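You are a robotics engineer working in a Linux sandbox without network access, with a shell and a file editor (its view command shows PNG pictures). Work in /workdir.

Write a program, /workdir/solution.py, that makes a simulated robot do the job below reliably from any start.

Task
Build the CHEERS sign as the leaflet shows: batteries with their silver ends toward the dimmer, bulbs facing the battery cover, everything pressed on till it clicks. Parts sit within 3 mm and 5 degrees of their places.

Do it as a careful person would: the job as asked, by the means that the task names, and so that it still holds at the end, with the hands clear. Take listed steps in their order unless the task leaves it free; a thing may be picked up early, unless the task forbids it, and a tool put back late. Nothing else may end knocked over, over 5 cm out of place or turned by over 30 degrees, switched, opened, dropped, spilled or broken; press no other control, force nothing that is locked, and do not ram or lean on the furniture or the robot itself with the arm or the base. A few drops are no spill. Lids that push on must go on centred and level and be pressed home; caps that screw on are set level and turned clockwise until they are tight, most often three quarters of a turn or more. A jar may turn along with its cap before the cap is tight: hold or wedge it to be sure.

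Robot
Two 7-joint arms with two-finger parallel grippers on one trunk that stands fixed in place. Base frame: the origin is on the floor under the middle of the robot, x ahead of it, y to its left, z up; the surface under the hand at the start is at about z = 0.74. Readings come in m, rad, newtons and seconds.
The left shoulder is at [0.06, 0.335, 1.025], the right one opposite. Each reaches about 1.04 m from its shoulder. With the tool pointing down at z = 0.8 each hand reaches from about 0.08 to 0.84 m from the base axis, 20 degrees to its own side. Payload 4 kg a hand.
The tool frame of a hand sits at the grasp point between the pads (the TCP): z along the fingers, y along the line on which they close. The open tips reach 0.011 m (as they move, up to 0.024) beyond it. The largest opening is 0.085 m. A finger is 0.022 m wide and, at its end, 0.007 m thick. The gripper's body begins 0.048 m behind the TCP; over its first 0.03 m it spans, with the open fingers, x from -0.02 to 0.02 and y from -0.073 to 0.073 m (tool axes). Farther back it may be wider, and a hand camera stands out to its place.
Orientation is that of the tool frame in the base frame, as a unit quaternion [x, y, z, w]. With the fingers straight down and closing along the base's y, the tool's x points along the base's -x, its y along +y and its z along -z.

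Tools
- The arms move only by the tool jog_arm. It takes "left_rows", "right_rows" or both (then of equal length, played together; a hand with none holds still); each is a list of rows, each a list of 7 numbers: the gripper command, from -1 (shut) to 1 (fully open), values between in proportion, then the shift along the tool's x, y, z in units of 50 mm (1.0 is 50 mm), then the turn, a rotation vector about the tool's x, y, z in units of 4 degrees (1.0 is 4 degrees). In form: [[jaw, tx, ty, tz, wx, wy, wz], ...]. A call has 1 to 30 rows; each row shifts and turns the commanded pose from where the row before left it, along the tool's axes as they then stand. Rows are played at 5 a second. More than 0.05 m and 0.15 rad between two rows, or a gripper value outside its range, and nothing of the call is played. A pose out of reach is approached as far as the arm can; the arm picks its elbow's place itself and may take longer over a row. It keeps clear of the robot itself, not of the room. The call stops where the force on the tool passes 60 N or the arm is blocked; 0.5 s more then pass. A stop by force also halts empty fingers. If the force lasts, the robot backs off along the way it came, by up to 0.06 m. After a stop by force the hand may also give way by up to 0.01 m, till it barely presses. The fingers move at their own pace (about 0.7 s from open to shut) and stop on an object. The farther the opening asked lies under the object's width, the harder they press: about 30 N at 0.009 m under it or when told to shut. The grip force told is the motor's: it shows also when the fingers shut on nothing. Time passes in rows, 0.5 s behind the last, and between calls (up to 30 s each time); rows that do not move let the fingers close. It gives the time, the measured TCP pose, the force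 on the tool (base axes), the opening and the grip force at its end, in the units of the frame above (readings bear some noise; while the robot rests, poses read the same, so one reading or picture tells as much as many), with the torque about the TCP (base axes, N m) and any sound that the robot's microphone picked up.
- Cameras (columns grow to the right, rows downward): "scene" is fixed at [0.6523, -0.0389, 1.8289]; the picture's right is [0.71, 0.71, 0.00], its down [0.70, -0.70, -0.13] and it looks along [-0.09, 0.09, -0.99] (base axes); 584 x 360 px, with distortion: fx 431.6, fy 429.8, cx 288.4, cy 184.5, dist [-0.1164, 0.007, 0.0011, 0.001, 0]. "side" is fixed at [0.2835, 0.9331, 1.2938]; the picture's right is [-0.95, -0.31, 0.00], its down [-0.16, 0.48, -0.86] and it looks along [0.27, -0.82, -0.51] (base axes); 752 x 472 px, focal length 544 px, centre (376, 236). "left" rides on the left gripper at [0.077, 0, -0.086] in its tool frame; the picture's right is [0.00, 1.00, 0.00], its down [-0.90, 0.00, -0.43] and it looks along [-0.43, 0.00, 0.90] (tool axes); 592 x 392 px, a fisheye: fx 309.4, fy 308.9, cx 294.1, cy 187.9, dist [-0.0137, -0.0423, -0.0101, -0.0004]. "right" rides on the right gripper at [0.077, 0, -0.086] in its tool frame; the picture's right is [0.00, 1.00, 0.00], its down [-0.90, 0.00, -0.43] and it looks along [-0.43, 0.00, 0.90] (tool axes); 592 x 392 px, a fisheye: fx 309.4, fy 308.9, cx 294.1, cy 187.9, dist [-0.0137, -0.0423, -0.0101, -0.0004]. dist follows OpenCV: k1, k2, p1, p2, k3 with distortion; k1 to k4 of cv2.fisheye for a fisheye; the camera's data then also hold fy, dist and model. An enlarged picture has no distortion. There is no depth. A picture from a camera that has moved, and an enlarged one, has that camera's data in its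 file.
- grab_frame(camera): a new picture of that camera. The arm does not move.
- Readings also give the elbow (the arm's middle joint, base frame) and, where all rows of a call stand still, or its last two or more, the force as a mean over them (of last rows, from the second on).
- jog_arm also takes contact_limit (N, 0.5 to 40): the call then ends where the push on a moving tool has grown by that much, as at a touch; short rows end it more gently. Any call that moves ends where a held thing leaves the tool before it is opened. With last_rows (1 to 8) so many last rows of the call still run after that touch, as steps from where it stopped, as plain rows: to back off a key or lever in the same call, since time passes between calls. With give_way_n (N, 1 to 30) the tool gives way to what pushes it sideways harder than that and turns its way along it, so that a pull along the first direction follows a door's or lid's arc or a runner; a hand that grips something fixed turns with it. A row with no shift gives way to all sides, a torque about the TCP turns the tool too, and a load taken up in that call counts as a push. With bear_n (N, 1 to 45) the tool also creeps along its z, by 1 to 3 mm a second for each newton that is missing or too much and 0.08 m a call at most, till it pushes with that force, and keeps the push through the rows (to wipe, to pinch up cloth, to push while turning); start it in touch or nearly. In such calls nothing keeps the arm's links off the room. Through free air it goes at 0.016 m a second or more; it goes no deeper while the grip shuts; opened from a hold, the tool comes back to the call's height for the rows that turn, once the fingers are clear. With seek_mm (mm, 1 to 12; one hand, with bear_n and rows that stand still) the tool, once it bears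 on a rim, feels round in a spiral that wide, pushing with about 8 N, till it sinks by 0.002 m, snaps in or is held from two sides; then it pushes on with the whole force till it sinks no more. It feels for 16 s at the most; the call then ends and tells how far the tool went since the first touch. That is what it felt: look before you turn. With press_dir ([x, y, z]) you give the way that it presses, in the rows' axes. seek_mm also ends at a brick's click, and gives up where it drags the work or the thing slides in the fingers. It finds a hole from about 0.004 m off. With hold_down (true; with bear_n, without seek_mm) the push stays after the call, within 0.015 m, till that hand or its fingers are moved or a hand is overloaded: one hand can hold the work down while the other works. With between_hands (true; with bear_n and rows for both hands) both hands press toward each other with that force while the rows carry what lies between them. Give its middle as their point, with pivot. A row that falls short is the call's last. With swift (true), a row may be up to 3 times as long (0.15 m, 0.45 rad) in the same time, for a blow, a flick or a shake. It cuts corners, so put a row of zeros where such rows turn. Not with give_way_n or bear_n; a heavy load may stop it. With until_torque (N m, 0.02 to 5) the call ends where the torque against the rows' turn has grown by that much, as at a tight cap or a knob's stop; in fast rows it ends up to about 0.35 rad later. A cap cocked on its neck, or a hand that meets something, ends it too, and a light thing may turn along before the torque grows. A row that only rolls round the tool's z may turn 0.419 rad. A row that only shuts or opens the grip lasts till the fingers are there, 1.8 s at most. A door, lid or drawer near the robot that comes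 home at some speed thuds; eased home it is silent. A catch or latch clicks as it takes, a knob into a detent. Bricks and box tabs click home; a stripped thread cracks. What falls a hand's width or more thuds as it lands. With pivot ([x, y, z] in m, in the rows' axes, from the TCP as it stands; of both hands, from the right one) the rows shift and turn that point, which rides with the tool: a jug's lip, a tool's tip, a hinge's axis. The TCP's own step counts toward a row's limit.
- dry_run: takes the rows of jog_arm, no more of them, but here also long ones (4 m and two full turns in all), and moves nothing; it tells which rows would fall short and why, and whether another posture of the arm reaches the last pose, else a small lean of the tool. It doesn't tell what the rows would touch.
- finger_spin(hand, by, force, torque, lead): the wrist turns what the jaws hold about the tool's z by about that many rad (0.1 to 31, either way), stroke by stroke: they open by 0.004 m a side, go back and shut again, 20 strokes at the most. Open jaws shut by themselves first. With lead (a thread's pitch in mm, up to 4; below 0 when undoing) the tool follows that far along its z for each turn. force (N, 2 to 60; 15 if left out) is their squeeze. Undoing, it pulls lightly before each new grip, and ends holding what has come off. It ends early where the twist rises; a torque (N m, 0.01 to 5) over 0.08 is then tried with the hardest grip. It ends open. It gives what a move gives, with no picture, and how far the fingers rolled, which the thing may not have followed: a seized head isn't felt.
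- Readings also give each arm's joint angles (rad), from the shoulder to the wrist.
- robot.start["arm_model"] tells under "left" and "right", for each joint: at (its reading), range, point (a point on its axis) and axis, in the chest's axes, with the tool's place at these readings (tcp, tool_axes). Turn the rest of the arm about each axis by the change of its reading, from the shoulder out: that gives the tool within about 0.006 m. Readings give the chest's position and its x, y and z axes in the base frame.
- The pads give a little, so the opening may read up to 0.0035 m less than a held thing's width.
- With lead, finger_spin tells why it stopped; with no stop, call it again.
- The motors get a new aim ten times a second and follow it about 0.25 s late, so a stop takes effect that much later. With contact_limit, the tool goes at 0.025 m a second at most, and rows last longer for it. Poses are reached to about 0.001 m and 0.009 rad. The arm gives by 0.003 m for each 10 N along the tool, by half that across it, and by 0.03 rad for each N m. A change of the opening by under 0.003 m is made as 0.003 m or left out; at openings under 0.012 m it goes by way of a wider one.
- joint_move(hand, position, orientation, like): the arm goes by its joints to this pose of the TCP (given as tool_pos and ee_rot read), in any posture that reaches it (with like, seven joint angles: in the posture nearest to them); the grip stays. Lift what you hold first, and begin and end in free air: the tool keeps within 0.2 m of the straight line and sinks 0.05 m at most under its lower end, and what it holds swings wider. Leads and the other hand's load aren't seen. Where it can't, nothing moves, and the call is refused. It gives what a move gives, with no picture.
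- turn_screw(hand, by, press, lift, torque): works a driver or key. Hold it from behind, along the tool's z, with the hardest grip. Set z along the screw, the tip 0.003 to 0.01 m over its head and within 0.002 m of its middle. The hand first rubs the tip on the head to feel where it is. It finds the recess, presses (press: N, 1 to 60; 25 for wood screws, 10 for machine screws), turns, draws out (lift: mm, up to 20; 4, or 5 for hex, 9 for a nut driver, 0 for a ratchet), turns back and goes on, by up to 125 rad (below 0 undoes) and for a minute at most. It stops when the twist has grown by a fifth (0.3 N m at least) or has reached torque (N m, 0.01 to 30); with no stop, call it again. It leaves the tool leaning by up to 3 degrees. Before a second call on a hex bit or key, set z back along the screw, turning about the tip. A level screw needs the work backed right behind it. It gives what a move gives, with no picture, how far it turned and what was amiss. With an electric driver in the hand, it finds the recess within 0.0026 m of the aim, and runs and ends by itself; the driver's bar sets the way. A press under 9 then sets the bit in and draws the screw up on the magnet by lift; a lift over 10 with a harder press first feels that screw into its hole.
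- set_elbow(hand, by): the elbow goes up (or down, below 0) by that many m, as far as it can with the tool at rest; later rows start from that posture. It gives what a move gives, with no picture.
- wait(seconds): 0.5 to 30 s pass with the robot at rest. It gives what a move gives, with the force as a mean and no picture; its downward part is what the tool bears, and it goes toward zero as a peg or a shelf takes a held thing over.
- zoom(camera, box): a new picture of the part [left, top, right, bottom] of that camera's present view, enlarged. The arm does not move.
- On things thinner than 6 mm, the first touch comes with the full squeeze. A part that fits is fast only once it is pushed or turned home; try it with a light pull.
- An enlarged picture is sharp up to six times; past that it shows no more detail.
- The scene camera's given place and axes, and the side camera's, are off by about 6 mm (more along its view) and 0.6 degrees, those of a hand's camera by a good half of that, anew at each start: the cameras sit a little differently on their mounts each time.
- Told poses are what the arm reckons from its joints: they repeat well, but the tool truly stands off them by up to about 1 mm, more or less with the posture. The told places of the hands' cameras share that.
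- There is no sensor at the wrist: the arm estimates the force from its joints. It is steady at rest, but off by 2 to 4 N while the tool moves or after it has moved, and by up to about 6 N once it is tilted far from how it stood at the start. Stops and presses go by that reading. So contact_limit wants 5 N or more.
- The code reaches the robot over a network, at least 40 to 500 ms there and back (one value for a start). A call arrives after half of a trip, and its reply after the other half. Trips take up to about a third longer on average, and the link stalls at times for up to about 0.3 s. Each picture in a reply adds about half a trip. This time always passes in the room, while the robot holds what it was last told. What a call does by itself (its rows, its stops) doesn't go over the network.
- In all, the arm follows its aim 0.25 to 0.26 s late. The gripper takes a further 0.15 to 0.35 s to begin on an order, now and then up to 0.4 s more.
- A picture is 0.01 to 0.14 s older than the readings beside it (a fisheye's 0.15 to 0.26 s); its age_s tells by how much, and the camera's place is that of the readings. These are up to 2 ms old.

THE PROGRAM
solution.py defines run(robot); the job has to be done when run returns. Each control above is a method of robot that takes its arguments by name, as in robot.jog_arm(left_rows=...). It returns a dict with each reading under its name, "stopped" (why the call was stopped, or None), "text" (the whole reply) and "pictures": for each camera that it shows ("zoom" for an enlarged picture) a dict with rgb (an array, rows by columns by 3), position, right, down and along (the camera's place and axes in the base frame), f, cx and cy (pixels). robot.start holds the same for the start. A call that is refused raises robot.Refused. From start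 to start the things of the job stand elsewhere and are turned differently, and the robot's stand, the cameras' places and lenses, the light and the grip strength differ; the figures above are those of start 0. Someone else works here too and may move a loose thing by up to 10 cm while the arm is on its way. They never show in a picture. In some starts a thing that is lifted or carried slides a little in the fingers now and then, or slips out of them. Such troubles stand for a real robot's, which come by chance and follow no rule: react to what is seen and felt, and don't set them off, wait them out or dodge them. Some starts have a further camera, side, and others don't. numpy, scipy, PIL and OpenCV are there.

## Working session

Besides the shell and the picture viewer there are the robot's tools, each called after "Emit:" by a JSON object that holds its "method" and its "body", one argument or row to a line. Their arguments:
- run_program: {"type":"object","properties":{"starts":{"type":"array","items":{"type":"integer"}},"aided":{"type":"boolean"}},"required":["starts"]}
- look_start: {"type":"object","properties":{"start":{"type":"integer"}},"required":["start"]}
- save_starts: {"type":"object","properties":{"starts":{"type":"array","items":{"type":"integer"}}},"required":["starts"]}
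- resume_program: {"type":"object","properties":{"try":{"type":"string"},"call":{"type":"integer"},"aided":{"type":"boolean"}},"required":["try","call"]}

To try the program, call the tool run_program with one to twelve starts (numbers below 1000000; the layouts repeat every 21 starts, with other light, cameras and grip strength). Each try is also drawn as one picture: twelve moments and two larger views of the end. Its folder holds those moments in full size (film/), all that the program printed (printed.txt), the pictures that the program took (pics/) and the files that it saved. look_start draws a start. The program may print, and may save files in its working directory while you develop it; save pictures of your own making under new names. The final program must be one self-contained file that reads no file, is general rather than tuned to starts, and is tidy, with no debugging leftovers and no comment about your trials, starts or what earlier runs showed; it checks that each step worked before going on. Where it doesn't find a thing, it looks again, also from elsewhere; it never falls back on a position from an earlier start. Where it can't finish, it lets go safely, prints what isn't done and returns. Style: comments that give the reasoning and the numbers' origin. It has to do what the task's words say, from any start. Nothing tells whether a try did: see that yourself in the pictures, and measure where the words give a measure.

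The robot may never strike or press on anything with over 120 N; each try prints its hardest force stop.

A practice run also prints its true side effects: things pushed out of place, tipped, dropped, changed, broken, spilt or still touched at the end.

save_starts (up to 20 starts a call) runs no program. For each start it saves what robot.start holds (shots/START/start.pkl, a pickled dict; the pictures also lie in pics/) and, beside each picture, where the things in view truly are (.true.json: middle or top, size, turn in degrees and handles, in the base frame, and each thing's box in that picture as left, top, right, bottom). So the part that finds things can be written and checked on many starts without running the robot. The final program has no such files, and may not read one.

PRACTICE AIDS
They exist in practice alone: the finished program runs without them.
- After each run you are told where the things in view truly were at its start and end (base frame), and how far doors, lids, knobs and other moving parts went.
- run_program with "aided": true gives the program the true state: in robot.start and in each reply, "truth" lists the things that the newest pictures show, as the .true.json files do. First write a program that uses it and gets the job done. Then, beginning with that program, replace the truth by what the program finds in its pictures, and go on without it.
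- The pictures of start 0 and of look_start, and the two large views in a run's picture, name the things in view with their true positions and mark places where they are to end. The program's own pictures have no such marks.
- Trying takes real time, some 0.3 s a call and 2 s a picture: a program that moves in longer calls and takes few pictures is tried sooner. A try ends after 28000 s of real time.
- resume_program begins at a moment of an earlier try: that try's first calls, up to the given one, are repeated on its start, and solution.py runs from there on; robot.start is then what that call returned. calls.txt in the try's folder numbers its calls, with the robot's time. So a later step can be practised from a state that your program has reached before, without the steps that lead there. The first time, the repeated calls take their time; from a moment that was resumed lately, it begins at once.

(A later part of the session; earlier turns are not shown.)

```bash
cd /workdir && ls && wc -l src/* && cat build.sh && cat ed.py
```

```text
ba.py
build.sh
cal0_left.npy
cal0_left2.npy
colstats.pkl
crop.py
cs.py
cs2.py
dev.py
ed.py
faces.pkl
fr.py
fr2.py
fr3.py
grid.py
jm.py
kn.py
kn2.py
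kn3.py
kn4.py
kn5.py
lay.py
lg.py
lib0.py
mont.py
mounts008.pkl
ortho.py
pics
runs
shapefit.py
shapeobs.pkl
shots
solution.py
src
src_012
src_016
src_017
src_018
src_019
start0
stats.py
sv.py
sv2.py
t1.py
t10.py
t11.py
t12.py
t13.py
t14.py
t15.py
t16.py
t17.py
t2.py
t3.py
t4.py
t5.py
t6.py
t7.py
t8.py
t9.py
tb.py
te.py
tg.py
tg2.py
tg3.py
tp.py
tr.py
truth.py
tz.py
v
wd.py
    94 src/exp_core.py
    83 src/p1_geometry.py
   187 src/p2_shapes.py
   400 src/p3_vision.py
   305 src/p4_table.py
   127 src/p5_arm.py
   377 src/p6_planner.py
   434 src/p7_job.py
    24 src/z_collect.py
   109 src/z_dev.py
  2140 total
cd /workdir; if [ "$1" = final ]; then cat src/p[0-9]_*.py > solution.py; else cat src/p[0-9]_*.py src/z_dev.py > solution.py; fi; python -c "import ast;ast.parse(open('solution.py').read())"; wc -l solution.py
def sub(f,a,b,n=1):
    s=open(f).read(); assert s.count(a)>=1,(f,a); assert n==0 or s.count(a)==n,(f,a,s.count(a)); open(f,'w').write(s.replace(a,b))
def between(f,a,b,new):
    s=open(f).read(); assert s.count(a)==1,(f,a,s.count(a)); i=s.index(a); j=s.index(b,i+1) if b else len(s); open(f,'w').write(s[:i]+new+s[j:])
P1,P2,P3,P4,P5,P6,P7,DV='src/p1_geometry.py src/p2_shapes.py src/p3_vision.py src/p4_table.py src/p5_arm.py src/p6_planner.py src/p7_job.py src/z_dev.py'.split()
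```

```bash
cd /workdir && cat src/p1* src/p2*
```

```text
import itertools
import re
from collections import Counter
from contextlib import contextmanager, suppress
from dataclasses import dataclass, replace
from functools import lru_cache

import cv2
import numpy as np
from scipy.spatial.transform import Rotation

# ------------------------------------------------------------------------------------------
# Poses. Lengths are in mm throughout, and a pose is a 4 x 4 matrix.
# ------------------------------------------------------------------------------------------

TABLE_Z = 740.0   # from the task; the base's height is measured again in the pictures
inv = np.linalg.inv


def shift(x=0.0, y=0.0, z=0.0):
    pose = np.eye(4)
    pose[:3, 3] = x, y, z
    return pose


def spin(axis, angle):
    """Rotation matrices about one coordinate axis, for an array of angles in rad."""
    i, j = (axis + 1) % 3, (axis + 2) % 3
    matrix = np.zeros(np.shape(angle) + (3, 3))
    matrix[..., axis, axis] = 1
    matrix[..., i, i] = matrix[..., j, j] = np.cos(angle)
    matrix[..., j, i] = np.sin(angle)
    matrix[..., i, j] = -np.sin(angle)
    return matrix


def turn(axis, degrees):
    pose = np.eye(4)
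    pose[:3, :3] = spin("xyz".index(axis), np.radians(degrees))
    return pose


def twist(step):
    """The pose for three shifts in mm and a rotation vector in degrees."""
    pose = shift(*step[:3])
    pose[:3, :3] = Rotation.from_rotvec(step[3:], degrees=True).as_matrix()
    return pose


def untwist(pose):
    return np.r_[pose[:3, 3], Rotation.from_matrix(pose[:3, :3]).as_rotvec(degrees=True)]


def carry(pose, points):
    """Points moved by one pose, or by each of a stack of poses."""
    return points @ np.swapaxes(pose[..., :3, :3], -1, -2) + pose[..., None, :3, 3]


def raised(pose, height):
    return shift(z=height) @ pose


def norm(vectors):
    return np.linalg.norm(vectors, axis=-1)


def angle(first, second):
    """Degrees between two unit vectors."""
    return np.degrees(np.arccos(np.clip(np.dot(first, second), -1, 1)))


def slant(tool):
    """Degrees between straight down and a tool's fingers, or a camera's line of sight."""
    return angle(tool[:3, 2], (0, 0, -1))


def heading(vector):
    return np.degrees(np.arctan2(vector[1], vector[0]))


DOWN = turn("y", 180)   # fingers straight down, closing along y, camera on the -x side


# ------------------------------------------------------------------------------------------
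# The kit and the gripper. A shape is a list of convex solids (colour, corner points), listed
# from low z to high z. All sizes were measured in calibrated close-ups.
# ------------------------------------------------------------------------------------------

TABLE, YELLOW, GREEN, BLUE, BLACK, BROWN, CREAM, GREY, TAN, BRASS, UNKNOWN = range(11)


def block(xs, ys, zs):
    return np.array(list(itertools.product(xs, ys, zs)), float)


def bevelled(xs, ys, zs, bevel):
    inner = [(low + bevel, high - bevel) for low, high in (xs, ys, zs)]
    return np.vstack([block(xs, *inner[1:]), block(inner[0], ys, inner[2]), block(*inner[:2], zs)])


def arc(x, y, radius, first, last, steps):
    angles = np.radians(np.linspace(first, last, steps + 1))
    return list(zip(x + radius * np.cos(angles), y + radius * np.sin(angles)))


def prism(outline, axis, ends):
    return np.vstack([np.insert(np.array(outline, float), axis, end, axis=1) for end in ends])


def rod(axis, middle, radius, ends, steps=24):
    return prism(arc(*middle, radius, 0, 360, steps)[1:], axis, ends)


def skin(xs, ys, zs, spacing):
    """Points all over the faces of a box, for collision tests."""
    axes = [np.linspace(a, b, int(np.ceil(abs(b - a) / spacing)) + 1) for a, b in (xs, ys, zs)]
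    points = np.stack(np.meshgrid(*axes), -1).reshape(-1, 3)
    return points[((points == points.min(0)) | (points == points.max(0))).any(1)]


BODY = (-8.2, 8.2)   # a figure's front and back


def strokes(*paths):
    """A letter's body: mitred strokes, 12 wide, along paths of (x, z)."""
    solids = []
    for path in map(np.array, paths):
        along = np.diff(path, axis=0) / norm(np.diff(path, axis=0))[:, None]
        across = np.vstack([along[0], along, along[-1]]) @ [[0, 1], [-1, 0]]
        mitre = across[:-1] + across[1:]
        mitre *= 12 / norm(mitre)[:, None] ** 2
        for i in range(len(path) - 1):
            quad = np.vstack([path[i:i + 2] + mitre[i:i + 2], path[i:i + 2] - mitre[i:i + 2]])
            solids.append((YELLOW, prism(quad, 1, BODY)))
    return solids


# A figure stands on its foot at z = 0 and has its bulbs on the -y face.
FOOT = [(BLACK, bevelled((-23.5, 23.5), (-11.5, 11.5), (0, 14), 0.3))]
LEAVES = ((-12, 44), (12, 44), (0, 62))
FIGURES = {
    "C": strokes([(20, 70), *arc(-3, 57, 13, 90, 180, 3), *arc(-3, 33, 13, 180, 270, 3), (20, 20)]),
    "H": strokes([(-16, 14), (-16, 76)], [(16, 14), (16, 76)], [(-16, 45), (16, 45)]),
    "E": strokes([(20, 70), (-15, 70), (-15, 20), (20, 20)], [(-15, 45), (14, 45)]),
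    "R": strokes([(-16, 14), (-16, 70), *arc(2, 57, 13, 90, -90, 5), (-16, 44)],
                 [(2, 44), (16, 22), (16, 14)]),
    "S": strokes([(19, 70), *arc(-3, 57.5, 12.5, 90, 270, 5), *arc(3, 32.5, 12.5, 90, -90, 5),
                  (-19, 20)]),
    "shamrock": [(GREEN, block((-4.5, 4.5), BODY, (14, 54))),
                 (GREEN, block((-7, 7), BODY, (42, 55))),
                 *[(GREEN, rod(1, leaf, 10.5, BODY, 16)) for leaf in LEAVES]],
}

# The base: x runs toward the dimmer, y from the battery holders to the figures' sockets.
BASE_TOP = 26.0
SOCKETS = [(54 * (i - 3.5), 27) for i in range(8)]
HOLDERS = [(-43 + 58 * i, -24) for i in (-1, 0, 1)]
DIMMER = (130, -24)


def base_solids():
    solids = [(BROWN, bevelled((-225, 225), (-50, 50), (0, BASE_TOP), 1.0)),
              (BRASS, rod(2, DIMMER, 20.1, (26, 26.05), 48))]
    for x, y in SOCKETS:
        solids.append((BLACK, block((x - 24.5, x + 24.5), (y - 12.5, y + 12.5), (26, 26.05))))
        solids += [(UNKNOWN, rod(2, (x + side, y), 2.3, (26, 36), 6)) for side in (-9.5, 9.5)]
    for x, y in HOLDERS:
        solids.append((BLACK, block((x - 29, x + 29), (y - 11.5, y + 11.5), (26, 30))))
        for end in (-1, 1):
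            solids.append((BLACK, block((x + 26 * end, x + 29 * end), (y - 11.5, y + 11.5), (30, 45))))
            solids += [(BLACK, block((x + 14 * end, x + 26 * end), (y + 7.5 * side, y + 11 * side),
                                     (30, 41))) for side in (-1, 1)]
    return solids + [(UNKNOWN, rod(2, DIMMER, 3, (26, 37), 12))]


# The knob is cream all over, but only its faces that look up are lighter than the table.
KNOB = rod(2, (0, 0), 11.2, (0, 17.2))
KNOB_FACES = [KNOB[:24], KNOB[24:], *[KNOB[[i, (i + 1) % 24, i + 24, (i + 1) % 24 + 24]] for i in range(24)]]

SHAPES = {
    **{name: FOOT + body for name, body in FIGURES.items()},
    "battery": [(BLUE, rod(2, (0, 0), 7, (-24.7, 11))), (GREY, rod(2, (0, 0), 7, (11, 24)))],
    "cover": [(BLACK, bevelled((-92, 92), (-15.5, 15.5), (0, 23), 0.4))],
    "knob": [(GREY, KNOB), *[(CREAM, face) for face in KNOB_FACES]],
    "base": base_solids(),
    "rest": [(TAN, block((-125, 125), (-10.5, 10.5), (0, 6)))],
    # An A3 board that leans back by 27 degrees, in strips so that a relief can follow its slope.
    "leaflet": [(UNKNOWN, carry(turn("x", -27), block((-215, 215), (-3, 6), (z, z + 30))))
                for z in range(0, 300, 30)],
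}
CORNERS = {kind: np.vstack([points for _, points in solids]) for kind, solids in SHAPES.items()}
BOUNDS = {kind: np.c_[points.min(0), points.max(0)] for kind, points in CORNERS.items()}
LENGTHS = {kind: np.ptp(bounds, axis=1).max() for kind, bounds in BOUNDS.items()}


def lying(kind, *turns):
    """Poses in which a thing rests on the plane z = 0, with its middle over the origin."""
    poses = [pose @ shift(*-BOUNDS[kind].mean(1)) for pose in turns]
    return [raised(pose, -carry(pose, CORNERS[kind])[:, 2].min()) for pose in poses]


# A figure lies at 92 degrees, not 90, because its foot is thicker than its body.
UPRIGHT = np.eye(4)
RESTS = {
    **{kind: lying(kind, UPRIGHT, turn("x", 92), turn("x", -92), turn("y", 91), turn("y", -91))
       for kind in FIGURES},
    "battery": lying("battery", turn("y", 90)),
    "knob": lying("knob", UPRIGHT, turn("y", 90)),
    **{kind: lying(kind, UPRIGHT) for kind in ("cover", "base", "rest")},
}
# Degrees after which a thing that is turned about its z looks, and fits, the same again.
SYMMETRY = {"knob": 15, "cover": 180, "rest": 180}
# Reversed like this, a thing has the same outline, but its silver end, hole or bulbs change sides.
REVERSALS = {"battery": shift(z=-13.7) @ turn("x", 180), "knob": shift(z=17.2) @ turn("y", 180),
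             "H": turn("z", 180), "shamrock": turn("z", 180)}
BULB_LINES = {"H": [(x, z) for x in (-16, 16) for z in range(20, 71, 2)],
              "shamrock": [(x + dx, z + dz) for x, z in LEAVES for dx in (-3, 0, 3) for dz in (-3, 0, 3)]}


def attitudes(kind):
    """Turns that bring any side of a thing to the top, 22.5 degrees apart."""
    round_ = kind in ("battery", "knob")
    return [turn("y", tilt) @ turn("z", roll) for tilt in np.linspace(0, 180, 9) for roll in np.linspace(
        0, 360, 1 if round_ else 1 + int(15 * np.sin(np.radians(tilt))), endpoint=False)]


def twins(kind):
    return [turn("z", yaw) for yaw in range(0, 360, SYMMETRY.get(kind, 360))]


@dataclass(eq=False)
class Thing:
    kind: str
    pose: np.ndarray
    seat: np.ndarray = None   # once it is fitted: its pose in the base's frame
    match: float = 1          # how well the last picture bore it out
    sided: float = 0          # how firmly pictures have told which way round it is
    examined: bool = False    # as it lies now, it has been measured from several sides
    askew: bool = False       # and was found to lean on something, or to lie on top of it

    @property
    def middle(self):
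        return carry(self.pose, BOUNDS[self.kind].mean(1))[0]

    @property
    def bottom(self):
        return carry(self.pose, CORNERS[self.kind])[:, 2].min()


def fingertip(opening):
    """How far the tips reach past the TCP: the fingers swing on links 59.3 long."""
    return np.sqrt(59.3 ** 2 - (opening / 2 - 5) ** 2) - 35


def finger_boxes(opening, tip):
    """Pads and their backing, as (xs, ys, zs) in the tool's frame."""
    return [((-11, 11), (side * (opening / 2 + inner), side * (opening / 2 + outer)), zs)
            for side in (-1, 1)
            for inner, outer, zs in ((0, 7.5, (tip - 38, tip)), (7.5, 13.5, (tip - 45, tip - 6)))]


def hand_boxes(opening, tip):
    """The rest of the gripper: knuckles, palm, wrist, camera, and the boxes on the wrist."""
    knuckles = [((-18, 18), (side * min(opening / 2, 22), side * (opening / 2 + 32)), (-95, tip - 42))
                for side in (-1, 1)]
    return knuckles + [((-20, 20), (-42, 42), (-95, -48)), ((-40, 40), (-40, 40), (-200, -92)),
                       ((63, 99), (-15, 15), (-118, -82)), ((-57, -35), (-16, 16), (-124, -84)),
                       ((35, 80), (-45, 45), (-165, -140))]
```

```bash
cd /workdir && cat src/p3*
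```

```text
# ------------------------------------------------------------------------------------------
# Seeing. The shapes are drawn into a picture and compared with it: coarsely by their colours,
# then finely by their edges.
# ------------------------------------------------------------------------------------------

# Typical colours as red, green and blue relative to the table's, in the order of the names.
SHADES = np.array([(0.9, 0.9, 0.9), (1.03, 0.82, 0.27), (0.26, 0.67, 0.39), (0.29, 0.41, 0.68),
                   (0.22, 0.22, 0.21), (0.43, 0.31, 0.24), (1.15, 1.14, 1.11), (0.7, 0.7, 0.68),
                   (0.85, 0.68, 0.46), (0.91, 0.75, 0.38), (1, 1, 1)])
# What a colour (the row) may pass for in glare or in deep shadow.
LOOKALIKES = np.eye(len(SHADES), dtype=bool)
LOOKALIKES[BLACK, GREY] = LOOKALIKES[YELLOW, TAN] = LOOKALIKES[BROWN, [BLACK, GREY, TAN]] = True
# The colour by which each kind is looked for.
SOUGHT = {YELLOW: ("C", "H", "E", "R", "S"), GREEN: ("shamrock",), BLUE: ("battery",),
          TAN: ("rest",), BLACK: ("cover",), CREAM: ("knob",)}
COLOURS = {kind: colour for colour, kinds in SOUGHT.items() for kind in kinds}


def tones(rgb):
    """Brightness, which shadows change and so counts less, and two hues, which they leave."""
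    red, green, blue = np.moveaxis(np.log(rgb + 0.03), -1, 0)
    return np.stack([0.2 * (red + green + blue), red - blue, green - (red + blue) / 2], -1)


def balanced(rgb):
    """The picture divided by the table's colour, which takes out cast, exposure and vignette."""
    rgb = rgb.astype(np.float32)
    small = cv2.resize(rgb, None, fx=0.125, fy=0.125, interpolation=cv2.INTER_AREA)
    light, pale = small.mean(2), np.ptp(small, axis=2) < 0.3 * small.max(2)
    if pale.sum() < 50:
        return rgb / max(rgb.max(), 1)
    table = pale & (light > 0.75 * np.percentile(light[pale], 90))
    white = np.median(small[table], 0)
    table &= np.ptp(small / white, axis=2) < 0.12
    weight = cv2.GaussianBlur(table.astype(np.float32), (0, 0), 7)[..., None]
    local = (cv2.GaussianBlur(small * table[..., None], (0, 0), 7) + 0.02 * white) / (weight + 0.02)
    return rgb / cv2.resize(np.maximum(local, 1), rgb.shape[1::-1])


def classify(rgb):
    """A colour name for each pixel. Glare adds white and shadow darkens, but neither changes the
    hue much: red is at -24 degrees, brown -8, tan 4, yellow 12, green 110 and blue -170."""
    red, green, blue = np.moveaxis(cv2.GaussianBlur(rgb, (0, 0), 1.0), -1, 0)
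    light, warm, lime = (red + green + blue) / 3, red - blue, green - (red + blue) / 2
    hue = np.digitize(np.degrees(np.arctan2(lime, warm)), (-70, -17, -1.5, 6.5, 50, 150))
    chroma = np.hypot(warm, lime)
    vivid = np.array([BLUE, BROWN, BROWN, TAN, YELLOW, GREEN, BLUE], np.uint8)[hue]
    # Wood is never as saturated as a letter: its chroma stays under 0.85 of its lightness. The red
    # groove in a letter's front counts as the letter; it has a chroma over 0.34, dark wood under 0.28.
    vivid[np.isin(hue, (1, 3)) & (chroma > 0.85 * light) | (vivid == BROWN) & (chroma > 0.31)] = YELLOW
    # Yellow has to be strong, since a letter also tints the table in its gaps. Glare may halve
    # that over a whole face; so does the blur along an edge, but only a few pixels wide.
    needed = 0.04 + light * np.array([0.15, 0.09, 0.09, 0.25, 0.4, 0.15, 0.15])[hue]
    washed = opened(np.isin(vivid, (YELLOW, GREEN)) & (light > 0.75) & (abs(chroma / needed - 0.85) < 0.3), 5)
    # Grey is deep shadow, or black with glare on it. Cream is 7 to 25 % lighter than the table round it.
    neutral = np.array([BLACK, GREY, TABLE], np.uint8)[np.digitize(light, (0.36, 0.62))]
    around = cv2.medianBlur(np.clip(200 * light, 0, 200).astype(np.uint8), 81) / 200
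    neutral[light > 1.06 * np.maximum(around, 0.8)] = CREAM
    return np.where((chroma > needed) | washed, vivid, neutral)


def opened(mask, pixels):
    """A mask without its parts that are thinner than so many pixels."""
    return cv2.morphologyEx(mask.astype(np.uint8), cv2.MORPH_OPEN, np.ones((pixels, pixels))) > 0


def plugged(mask, area):
    """A mask with its holes filled, up to an area in pixels."""
    _, labels, stats, _ = cv2.connectedComponentsWithStats((~mask).astype(np.uint8), connectivity=4)
    return mask | (stats[labels, cv2.CC_STAT_AREA] < area)


def grown(mask, pixels):
    disc = cv2.getStructuringElement(cv2.MORPH_ELLIPSE, (2 * pixels + 1, 2 * pixels + 1))
    return cv2.dilate(mask.astype(np.uint8), disc) > 0


def fill(canvas, outline, value):
    cv2.fillConvexPoly(canvas, np.round(outline * 16).astype(np.int32), value, shift=4)


class View:
    """One enlarged (so undistorted) picture from a hand's camera."""

    def __init__(self, picture, tool, mount, blinds):
        """The camera is taken to ride on the tool's pose, so that what it measures is true relative
        to the fingers in any posture. blinds are the robot's own solids."""
        self.tool, self.mount = tool, mount
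        self.focal, self.centre = picture["f"], np.array([picture["cx"], picture["cy"]])
        self.rgb = balanced(picture["rgb"])
        self.colours = classify(self.rgb)
        for colour in (YELLOW, GREEN):   # a bulb covers some 50 mm2, and counts as its figure
            bulb = 70 * (self.focal / (self.camera[2, 3] - TABLE_Z)) ** 2
            self.colours[plugged(self.colours == colour, bulb)] = colour
        blind = np.zeros_like(self.colours)
        for _, _, outline in self.silhouettes([(UNKNOWN, solid) for solid in blinds], np.eye(4)):
            fill(blind, outline, 1)
        self.blind = grown(blind, 3)
        self.fringe = grown(np.pad(self.blind[1:-1, 1:-1], 1, constant_values=True), 4)

    @property
    def camera(self):
        return self.tool @ self.mount.pose

    def distance(self, thing):
        return norm(thing.middle - self.camera[:3, 3])

    def pixels(self, points, pose=UPRIGHT):
        local = carry(inv(self.camera) @ pose, points)
        return self.focal * local[:, :2] / np.maximum(local[:, 2:], 1) + self.centre

    def ray(self, pixel):
        return self.camera[:3, :3] @ np.r_[(pixel - self.centre) / self.focal, 1]

    def ground(self, pixel, height):
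        """Where a pixel's ray meets a level plane."""
        ray = self.ray(pixel)
        return self.camera[:3, 3] + ray * (height - self.camera[2, 3]) / min(ray[2], -1e-3)

    def read(self, image, pixels, outside):
        column, row = np.round(pixels).astype(int).T
        inside = (column >= 0) & (row >= 0) & (column < image.shape[1]) & (row < image.shape[0])
        return np.where(inside, image[row * inside, column * inside], outside)

    def shows_whole(self, thing):
        return not self.read(self.fringe, self.pixels(thing_skin(thing.kind), thing.pose), True).any()

    def silhouettes(self, solids, pose):
        """Colour, corners and pixels of each solid's outline, the hindmost solid first."""
        seen_from = inv(self.camera) @ pose
        if solids[-1][0] == CREAM:
            solids = [(colour, corners) for colour, corners in solids
                      if colour != CREAM or (corners.mean(0) - KNOB.mean(0)) @ pose[2, :3] > 3]
        elif inv(seen_from)[2, 3] < solids[0][1][:, 2].max():
            solids = solids[::-1]
        for colour, corners in solids:
            # What lies less than 25 mm ahead of the lens is cut off.
            depth = corners @ seen_from[2, :3] + seen_from[2, 3] - 25
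            front = depth > 0
            if not front.any():
                continue
            if not front.all():
                share = depth[front, None] / (depth[front, None] - depth[~front])
                cuts = corners[front, None] + share[..., None] * (corners[~front] - corners[front, None])
                corners = np.vstack([corners[front], cuts.reshape(-1, 3)])
            local = carry(seen_from, corners)
            pixels = self.focal * local[:, :2] / local[:, 2:] + self.centre
            hull = cv2.convexHull(pixels.astype(np.float32), returnPoints=False).ravel()
            yield colour, corners[hull], pixels[hull]

    def drawing(self, things):
        """The colour that each pixel should have, and the index of the thing that it shows."""
        base = next((thing for thing in things if thing.kind == "base"), None)

        def layer(thing):
            if thing.kind == "rest":
                return 0, 0
            if thing is base or thing.kind == "cover" and thing.seat is not None:
                return 2, thing is not base
            behind = False
            if base:   # the base hides what lies beyond the face of it that is turned away
                point, eye = carry(inv(base.pose), np.array([thing.middle, self.camera[:3, 3]]))
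                nearest = np.clip(point, (-225, -50, 0), (225, 50, BASE_TOP))
                behind = (eye - nearest) @ (point - nearest) < 0
            return (1 if behind else 3), -self.distance(thing)

        colours, owners = np.zeros_like(self.colours), np.full_like(self.colours, 255)
        for thing in sorted(things, key=layer):
            for colour, _, outline in self.silhouettes(SHAPES[thing.kind], thing.pose):
                fill(colours, outline, colour)
                fill(owners, outline, things.index(thing))
        colours[self.blind], owners[self.blind] = UNKNOWN, 254
        return colours, owners

    def rim(self, thing, things, drawing):
        """Points every 2 mm along the thing's visible edges, with the edges' outward normals in
        the picture and the step in tone that is expected across them."""
        found = [(np.zeros((0, 3)), np.zeros((0, 2)), np.zeros(0, int))]
        for colour, corners, pixels in self.silhouettes(SHAPES[thing.kind], thing.pose):
            sides, steps = np.roll(corners, -1, 0) - corners, np.roll(pixels, -1, 0) - pixels
            run = np.r_[0, np.cumsum(norm(sides))]
            marks = np.arange(1, run[-1], 2.0)
            side = np.searchsorted(run, marks) - 1
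            points = corners[side] + sides[side] * ((marks - run[side]) / norm(sides[side]))[:, None]
            normals = steps[side] @ [[0, -1], [1, 0]] / (norm(steps[side])[:, None] + 1e-9)
            found.append((points, normals, np.full(len(side), colour)))
        points, normals, inner = map(np.concatenate, zip(*found))
        colours, owners = drawing
        pixels = self.pixels(points, thing.pose)
        outer = self.read(colours, pixels + 2.5 * normals, UNKNOWN)
        keep = ((self.read(colours, pixels - 2 * normals, UNKNOWN) == inner) & (inner != UNKNOWN)
                & (self.read(owners, pixels - 2 * normals, 255) == things.index(thing))
                & (outer != inner) & (outer != UNKNOWN)
                & ~((inner == GREY) & (outer == TABLE)))   # grey on the table looks like shadow
        if thing.kind == "base":
            # A side that is seen within 20 degrees of edge-on mirrors the table, and hides its lower edge.
            side = ((pixels - self.pixels(points + (0, 0, BASE_TOP), thing.pose)) * normals).sum(1)
            keep &= (points[:, 2] > 2) | (side * self.distance(thing) > 9 * self.focal)
        return points[keep], normals[keep], tones(SHADES[inner[keep]]) - tones(SHADES[outer[keep]])

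    def edges(self, pixels, normals, contrast, span):
        """How far along its normal each edge truly lies, within span pixels; nan if unseen."""
        if not len(pixels):
            return np.zeros(0)
        steps = np.arange(-span - 3, span + 4)
        grid = (pixels[:, None] + steps[:, None] * normals[:, None]).astype(np.float32)
        along = (normals @ [[0, 1], [-1, 0]]).astype(np.float32)[:, None]
        profile = sum(cv2.remap(self.rgb, grid + k * along, None, cv2.INTER_LINEAR,
                                borderMode=cv2.BORDER_REPLICATE) for k in (-1, 0, 1)) / 3
        tone = np.einsum("nsc,nc->ns", tones(profile), contrast) / norm(contrast)[:, None] ** 2
        drop = tone[:, 1:-5] + tone[:, 2:-4] - tone[:, 4:-2] - tone[:, 5:-1]
        best = np.argmax(np.sqrt(np.maximum(drop, 0)) * (1 - 0.3 * (steps[3:-3] / span) ** 2), 1)
        # The fraction of a pixel comes from the plain colours: the logarithm would bias it.
        rows = np.arange(len(pixels))
        window = profile[rows[:, None], best[:, None] + np.arange(7)]
        slope = np.einsum("nsc,nc->ns", np.diff(window, axis=1), window[:, -1] - window[:, 0])
        slope = np.maximum(slope, 1e-6) ** 2
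        offset = best - span + slope @ np.arange(-2.5, 3) / slope.sum(1)
        return np.where(drop[rows, best] > 0.4, offset, np.nan)

    def judge(self, thing, things):
        """The share of the thing that is in sight, and how well the picture bears it out (0..1)."""
        colours, owners = drawing = self.drawing(things)
        mine = owners == things.index(thing)
        probes = self.pixels(skin(*BOUNDS[thing.kind], 12), thing.pose)
        in_sight = np.isin(self.read(owners, probes, 254), (255, things.index(thing))).mean()
        points, normals, contrast = self.rim(thing, things, drawing)
        if len(points) < 8:
            return 0.0, 0.0
        pixels = self.pixels(points, thing.pose)
        slack = 1 + 0.8 * self.focal / self.distance(thing)
        on_edge = np.mean(abs(self.edges(pixels, normals, contrast, int(slack) + 2)) < slack)
        # Its colours must be where they are drawn, and not in its gaps: a C also fits on an E.
        box = np.zeros_like(colours)
        for _, _, outline in self.silhouettes([(UNKNOWN, block(*BOUNDS[thing.kind]))], thing.pose):
            fill(box, outline, 1)
        telling = mine & ~np.isin(colours, (GREY, UNKNOWN, BRASS))
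        spilt = (box > 0) & (owners == 255) & (self.colours == YELLOW)
        coloured = (telling & LOOKALIKES[colours, self.colours]).sum() / max((telling | spilt).sum(), 1)
        if thing.kind == "knob":   # less than half of it may be lit, so its outline has to tell
            return in_sight, min(2.5 * coloured, on_edge)
        return in_sight, min(coloured, on_edge + 0.15)

    def presence(self, thing, things):
        """The share of a thing's main colour that is there, whatever its outline."""
        colours, owners = self.drawing(things)
        mine = (owners == things.index(thing)) & (colours == COLOURS[thing.kind])
        return LOOKALIKES[colours, self.colours][mine].sum() / max(mine.sum(), 1)

    def silver_ridge(self, pose):
        """How much lighter than both its flanks a battery's silver end is: 0.1 to 1 if it is
        there, and about 0 for the bare table, even in a shadow."""
        across = np.cross(pose[:3, 2], pose[:3, 3] - self.camera[:3, 3])
        offsets = np.arange(-9, 9.1, 0.5)[:, None] * across / norm(across)
        grid = np.array([self.pixels(pose[:3, 3] + z * pose[:3, 2] + offsets) for z in range(14, 23)])
        if self.read(self.blind, grid[:, 10:-10].reshape(-1, 2), True).any():
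            return np.nan
        light = np.log(np.median(cv2.remap(self.rgb.mean(2), grid.astype(np.float32), None, cv2.INTER_LINEAR,
                                           borderMode=cv2.BORDER_REPLICATE), 0) + 0.03)
        flanks = np.maximum(np.minimum.accumulate(light), np.minimum.accumulate(light[::-1])[::-1])
        return (light - flanks)[7:-7].max()

    def whiteness(self, points, pose):
        image = np.where(self.blind, np.nan, cv2.GaussianBlur(self.rgb.min(2), (0, 0), 1) + 0.01)
        return self.read(image, self.pixels(points, pose), np.nan)

    def right_way_round(self, thing):
        """1 if the thing is the way round that its pose has it, -1 if its marking is on the other
        side, 0 if this view doesn't tell."""
        if thing.kind == "battery":
            lead = self.silver_ridge(thing.pose) - self.silver_ridge(thing.pose @ REVERSALS["battery"])
            return int(lead > 0.06) - int(lead < -0.06)
        if thing.kind not in (*FIGURES, "knob"):
            return 1
        eye = (self.camera[:3, 3] - thing.middle) @ thing.pose[:3, :3] / self.distance(thing)
        if thing.kind == "knob":
            # Its top is plain, while the shaft's hole makes the middle of its underside dark.
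            end = [BOUNDS["knob"][2, int(eye[2] > 0)]]
            middle, ring = (self.whiteness(rod(2, (0, 0), radius, end), thing.pose) for radius in (1.5, 7.5))
            shade = np.percentile(middle, 25) / np.median(ring)
            return int(np.sign(eye[2])) * (abs(eye[2]) > 0.45) * (int(shade > 0.9) - int(shade < 0.75))
        # Seen from more than 50 degrees aside, a letter's thickness hides its gaps.
        if abs(eye[1]) < 0.65 or thing.kind not in BULB_LINES:
            return int(abs(eye[1]) >= 0.65)
        # A bulb is three times as white as the face above and below it. Glare on a plain back is smooth.
        face = np.array([(x, BODY[int(eye[1] > 0)], z) for x, z in BULB_LINES[thing.kind]])
        spot, above, below = (self.whiteness(face + (0, 0, dz), thing.pose) for dz in (0, 5.5, -5.5))
        peaks = spot / np.maximum(above, below)
        if np.isnan(peaks).mean() > 0.3:
            return 0
        dotted = np.nanpercentile(peaks, 90)
        return -int(np.sign(eye[1])) * (int(dotted > 1.7) - int(dotted < 1.15))


@dataclass
class Freedom:
    """Lets adjust() move an item's pose; spread is the expected error along and about the
    axes of frame, in mm and degrees."""
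    item: object
    frame: np.ndarray
    spread: tuple


def sliding(thing, mm=20.0, degrees=20.0):
    return Freedom(thing, shift(*thing.middle), (mm, mm, 0, 0, 0, degrees))


def adjust(views, things, freedoms, spans):
    """Move poses till their edges lie on the pictures' edges, seeking these over ever smaller
    spans (in mm). Returns the mean miss in pixels, with misses capped at 2."""
    starts = [freedom.item.pose for freedom in freedoms]
    spread = np.concatenate([freedom.spread for freedom in freedoms]).astype(float)
    free = np.flatnonzero(spread)
    movers = [freedom.item for freedom in freedoms if freedom.item in things]
    riders = [(thing, base) for base in movers if base.kind == "base"
              for thing in things if thing.seat is not None]
    movers += [thing for thing, _ in riders]

    def apply(values):
        steps = np.zeros(len(spread))
        steps[free] = values * spread[free]
        for freedom, start, step in zip(freedoms, starts, steps.reshape(-1, 6)):
            freedom.item.pose = freedom.frame @ twist(step) @ inv(freedom.frame) @ start
        for thing, base in riders:
            thing.pose = base.pose @ thing.seat

    def misses(values):
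        apply(values)
        return np.concatenate([(view.pixels(points, thing.pose) * normals).sum(1) - found
                               for view, thing, points, normals, found, _ in matches])

    values = np.zeros(len(free))
    for span in spans:
        matches = []
        for view in views:
            drawing = view.drawing(things)
            for thing in movers:
                points, normals, contrast = view.rim(thing, things, drawing)
                pixels = view.pixels(points, thing.pose)
                reach = int(np.clip(span * view.focal / view.distance(thing), 2, 60))
                found = (pixels * normals).sum(1) + view.edges(pixels, normals, contrast, reach)
                matches.append((view, thing, points, normals, found, np.full(len(found), reach)))
        scale = np.maximum(0.7, np.concatenate([match[-1] for match in matches]) / 4)
        miss = misses(values)
        seen = np.isfinite(miss)
        slopes = np.array([misses(values + 1e-4 * step) - miss for step in np.eye(len(free))]).T[seen] * 1e4
        change = np.zeros(len(free))
        for _ in range(6):
            # Neighbouring points err alike, so each counts as if it were three times as noisy.
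            weight = 1 / (scale[seen] ** 2 + (miss[seen] + slopes @ change) ** 2) / 9
            change = -np.linalg.solve(slopes.T * weight @ slopes + np.eye(len(free)),
                                      slopes.T * weight @ miss[seen] + values)
        values = values + change
        miss = misses(values)
    return np.fmin(abs(miss), 2).mean() if len(miss) else 2.0


def best_matches(view, evidence, blob, rests, count=7):
    """Things that cover a blob of pixels, each with its score relative to the first and best.
    evidence names each pixel's colour, or UNKNOWN; rests gives the kinds and poses to be tried."""
    rows, columns = np.nonzero(blob)
    centre, first = np.array([columns.mean(), rows.mean()]), next(iter(rests))
    spot = view.ground(centre, TABLE_Z + min(Thing(first, rest).middle[2] for rest in rests[first]))
    size = view.focal * LENGTHS[first] / norm(spot - view.camera[:3, 3])
    zoom = 40 / size   # the thing is drawn some 40 pixels long, on a square of 80
    margin = int(np.clip(zoom * max(np.ptp(rows), np.ptp(columns)) / 2 - 10, 8, 40))
    side = 80 + 2 * margin
    patch = cv2.warpAffine(evidence, np.c_[zoom * np.eye(2), side / 2 - zoom * centre], (side, side),
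                           flags=cv2.INTER_NEAREST, borderValue=UNKNOWN)
    names = sorted({colour for colour, _ in SHAPES[first]} - {GREY, UNKNOWN})
    votes = np.dstack([np.select([patch == name, (patch == GREY) & (name == BLACK), patch == UNKNOWN],
                                 [1, 0.2, -0.1], -1) for name in names]).astype(np.float32)

    def trial(kind, rest, yaw, at):
        pose = shift(at[0], at[1], TABLE_Z) @ turn("z", yaw) @ rest
        middle = Thing(kind, pose).middle
        origin = view.pixels(middle)[0]
        sketch = np.zeros((80, 80), np.uint8)
        for colour, _, outline in view.silhouettes(SHAPES[kind], pose):
            fill(sketch, zoom * (outline - origin) + 40, colour)
        template = np.dstack([sketch == name for name in names]).astype(np.float32)
        _, score, _, where = cv2.minMaxLoc(cv2.matchTemplate(votes, template, cv2.TM_CCORR))
        return score, kind, rest, yaw, view.ground(centre + (np.array(where) - margin) / zoom, middle[2])

    def score(result):
        return result[0]

    coarse = []
    for kind, poses in rests.items():
        for rest in poses:
            at = view.ground(centre, TABLE_Z + Thing(kind, rest).middle[2])
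            period = SYMMETRY.get(kind, 360) if abs(rest[2, 2]) > 0.99 else 180 if kind == "knob" else 360
            for yaws in np.array_split(np.arange(0, period, 12), 2):
                coarse.append(max((trial(kind, rest, yaw, at) for yaw in yaws), key=score))
    fine = sorted((max((trial(kind, rest, yaw + more, at) for more in range(-9, 10, 3)), key=score)
                   for _, kind, rest, yaw, at in sorted(coarse, key=score)[-count:]), key=score, reverse=True)
    return [(points / max(fine[0][0], 1), Thing(kind, shift(at[0], at[1], TABLE_Z) @ turn("z", yaw) @ rest))
            for points, kind, rest, yaw, at in fine]
```

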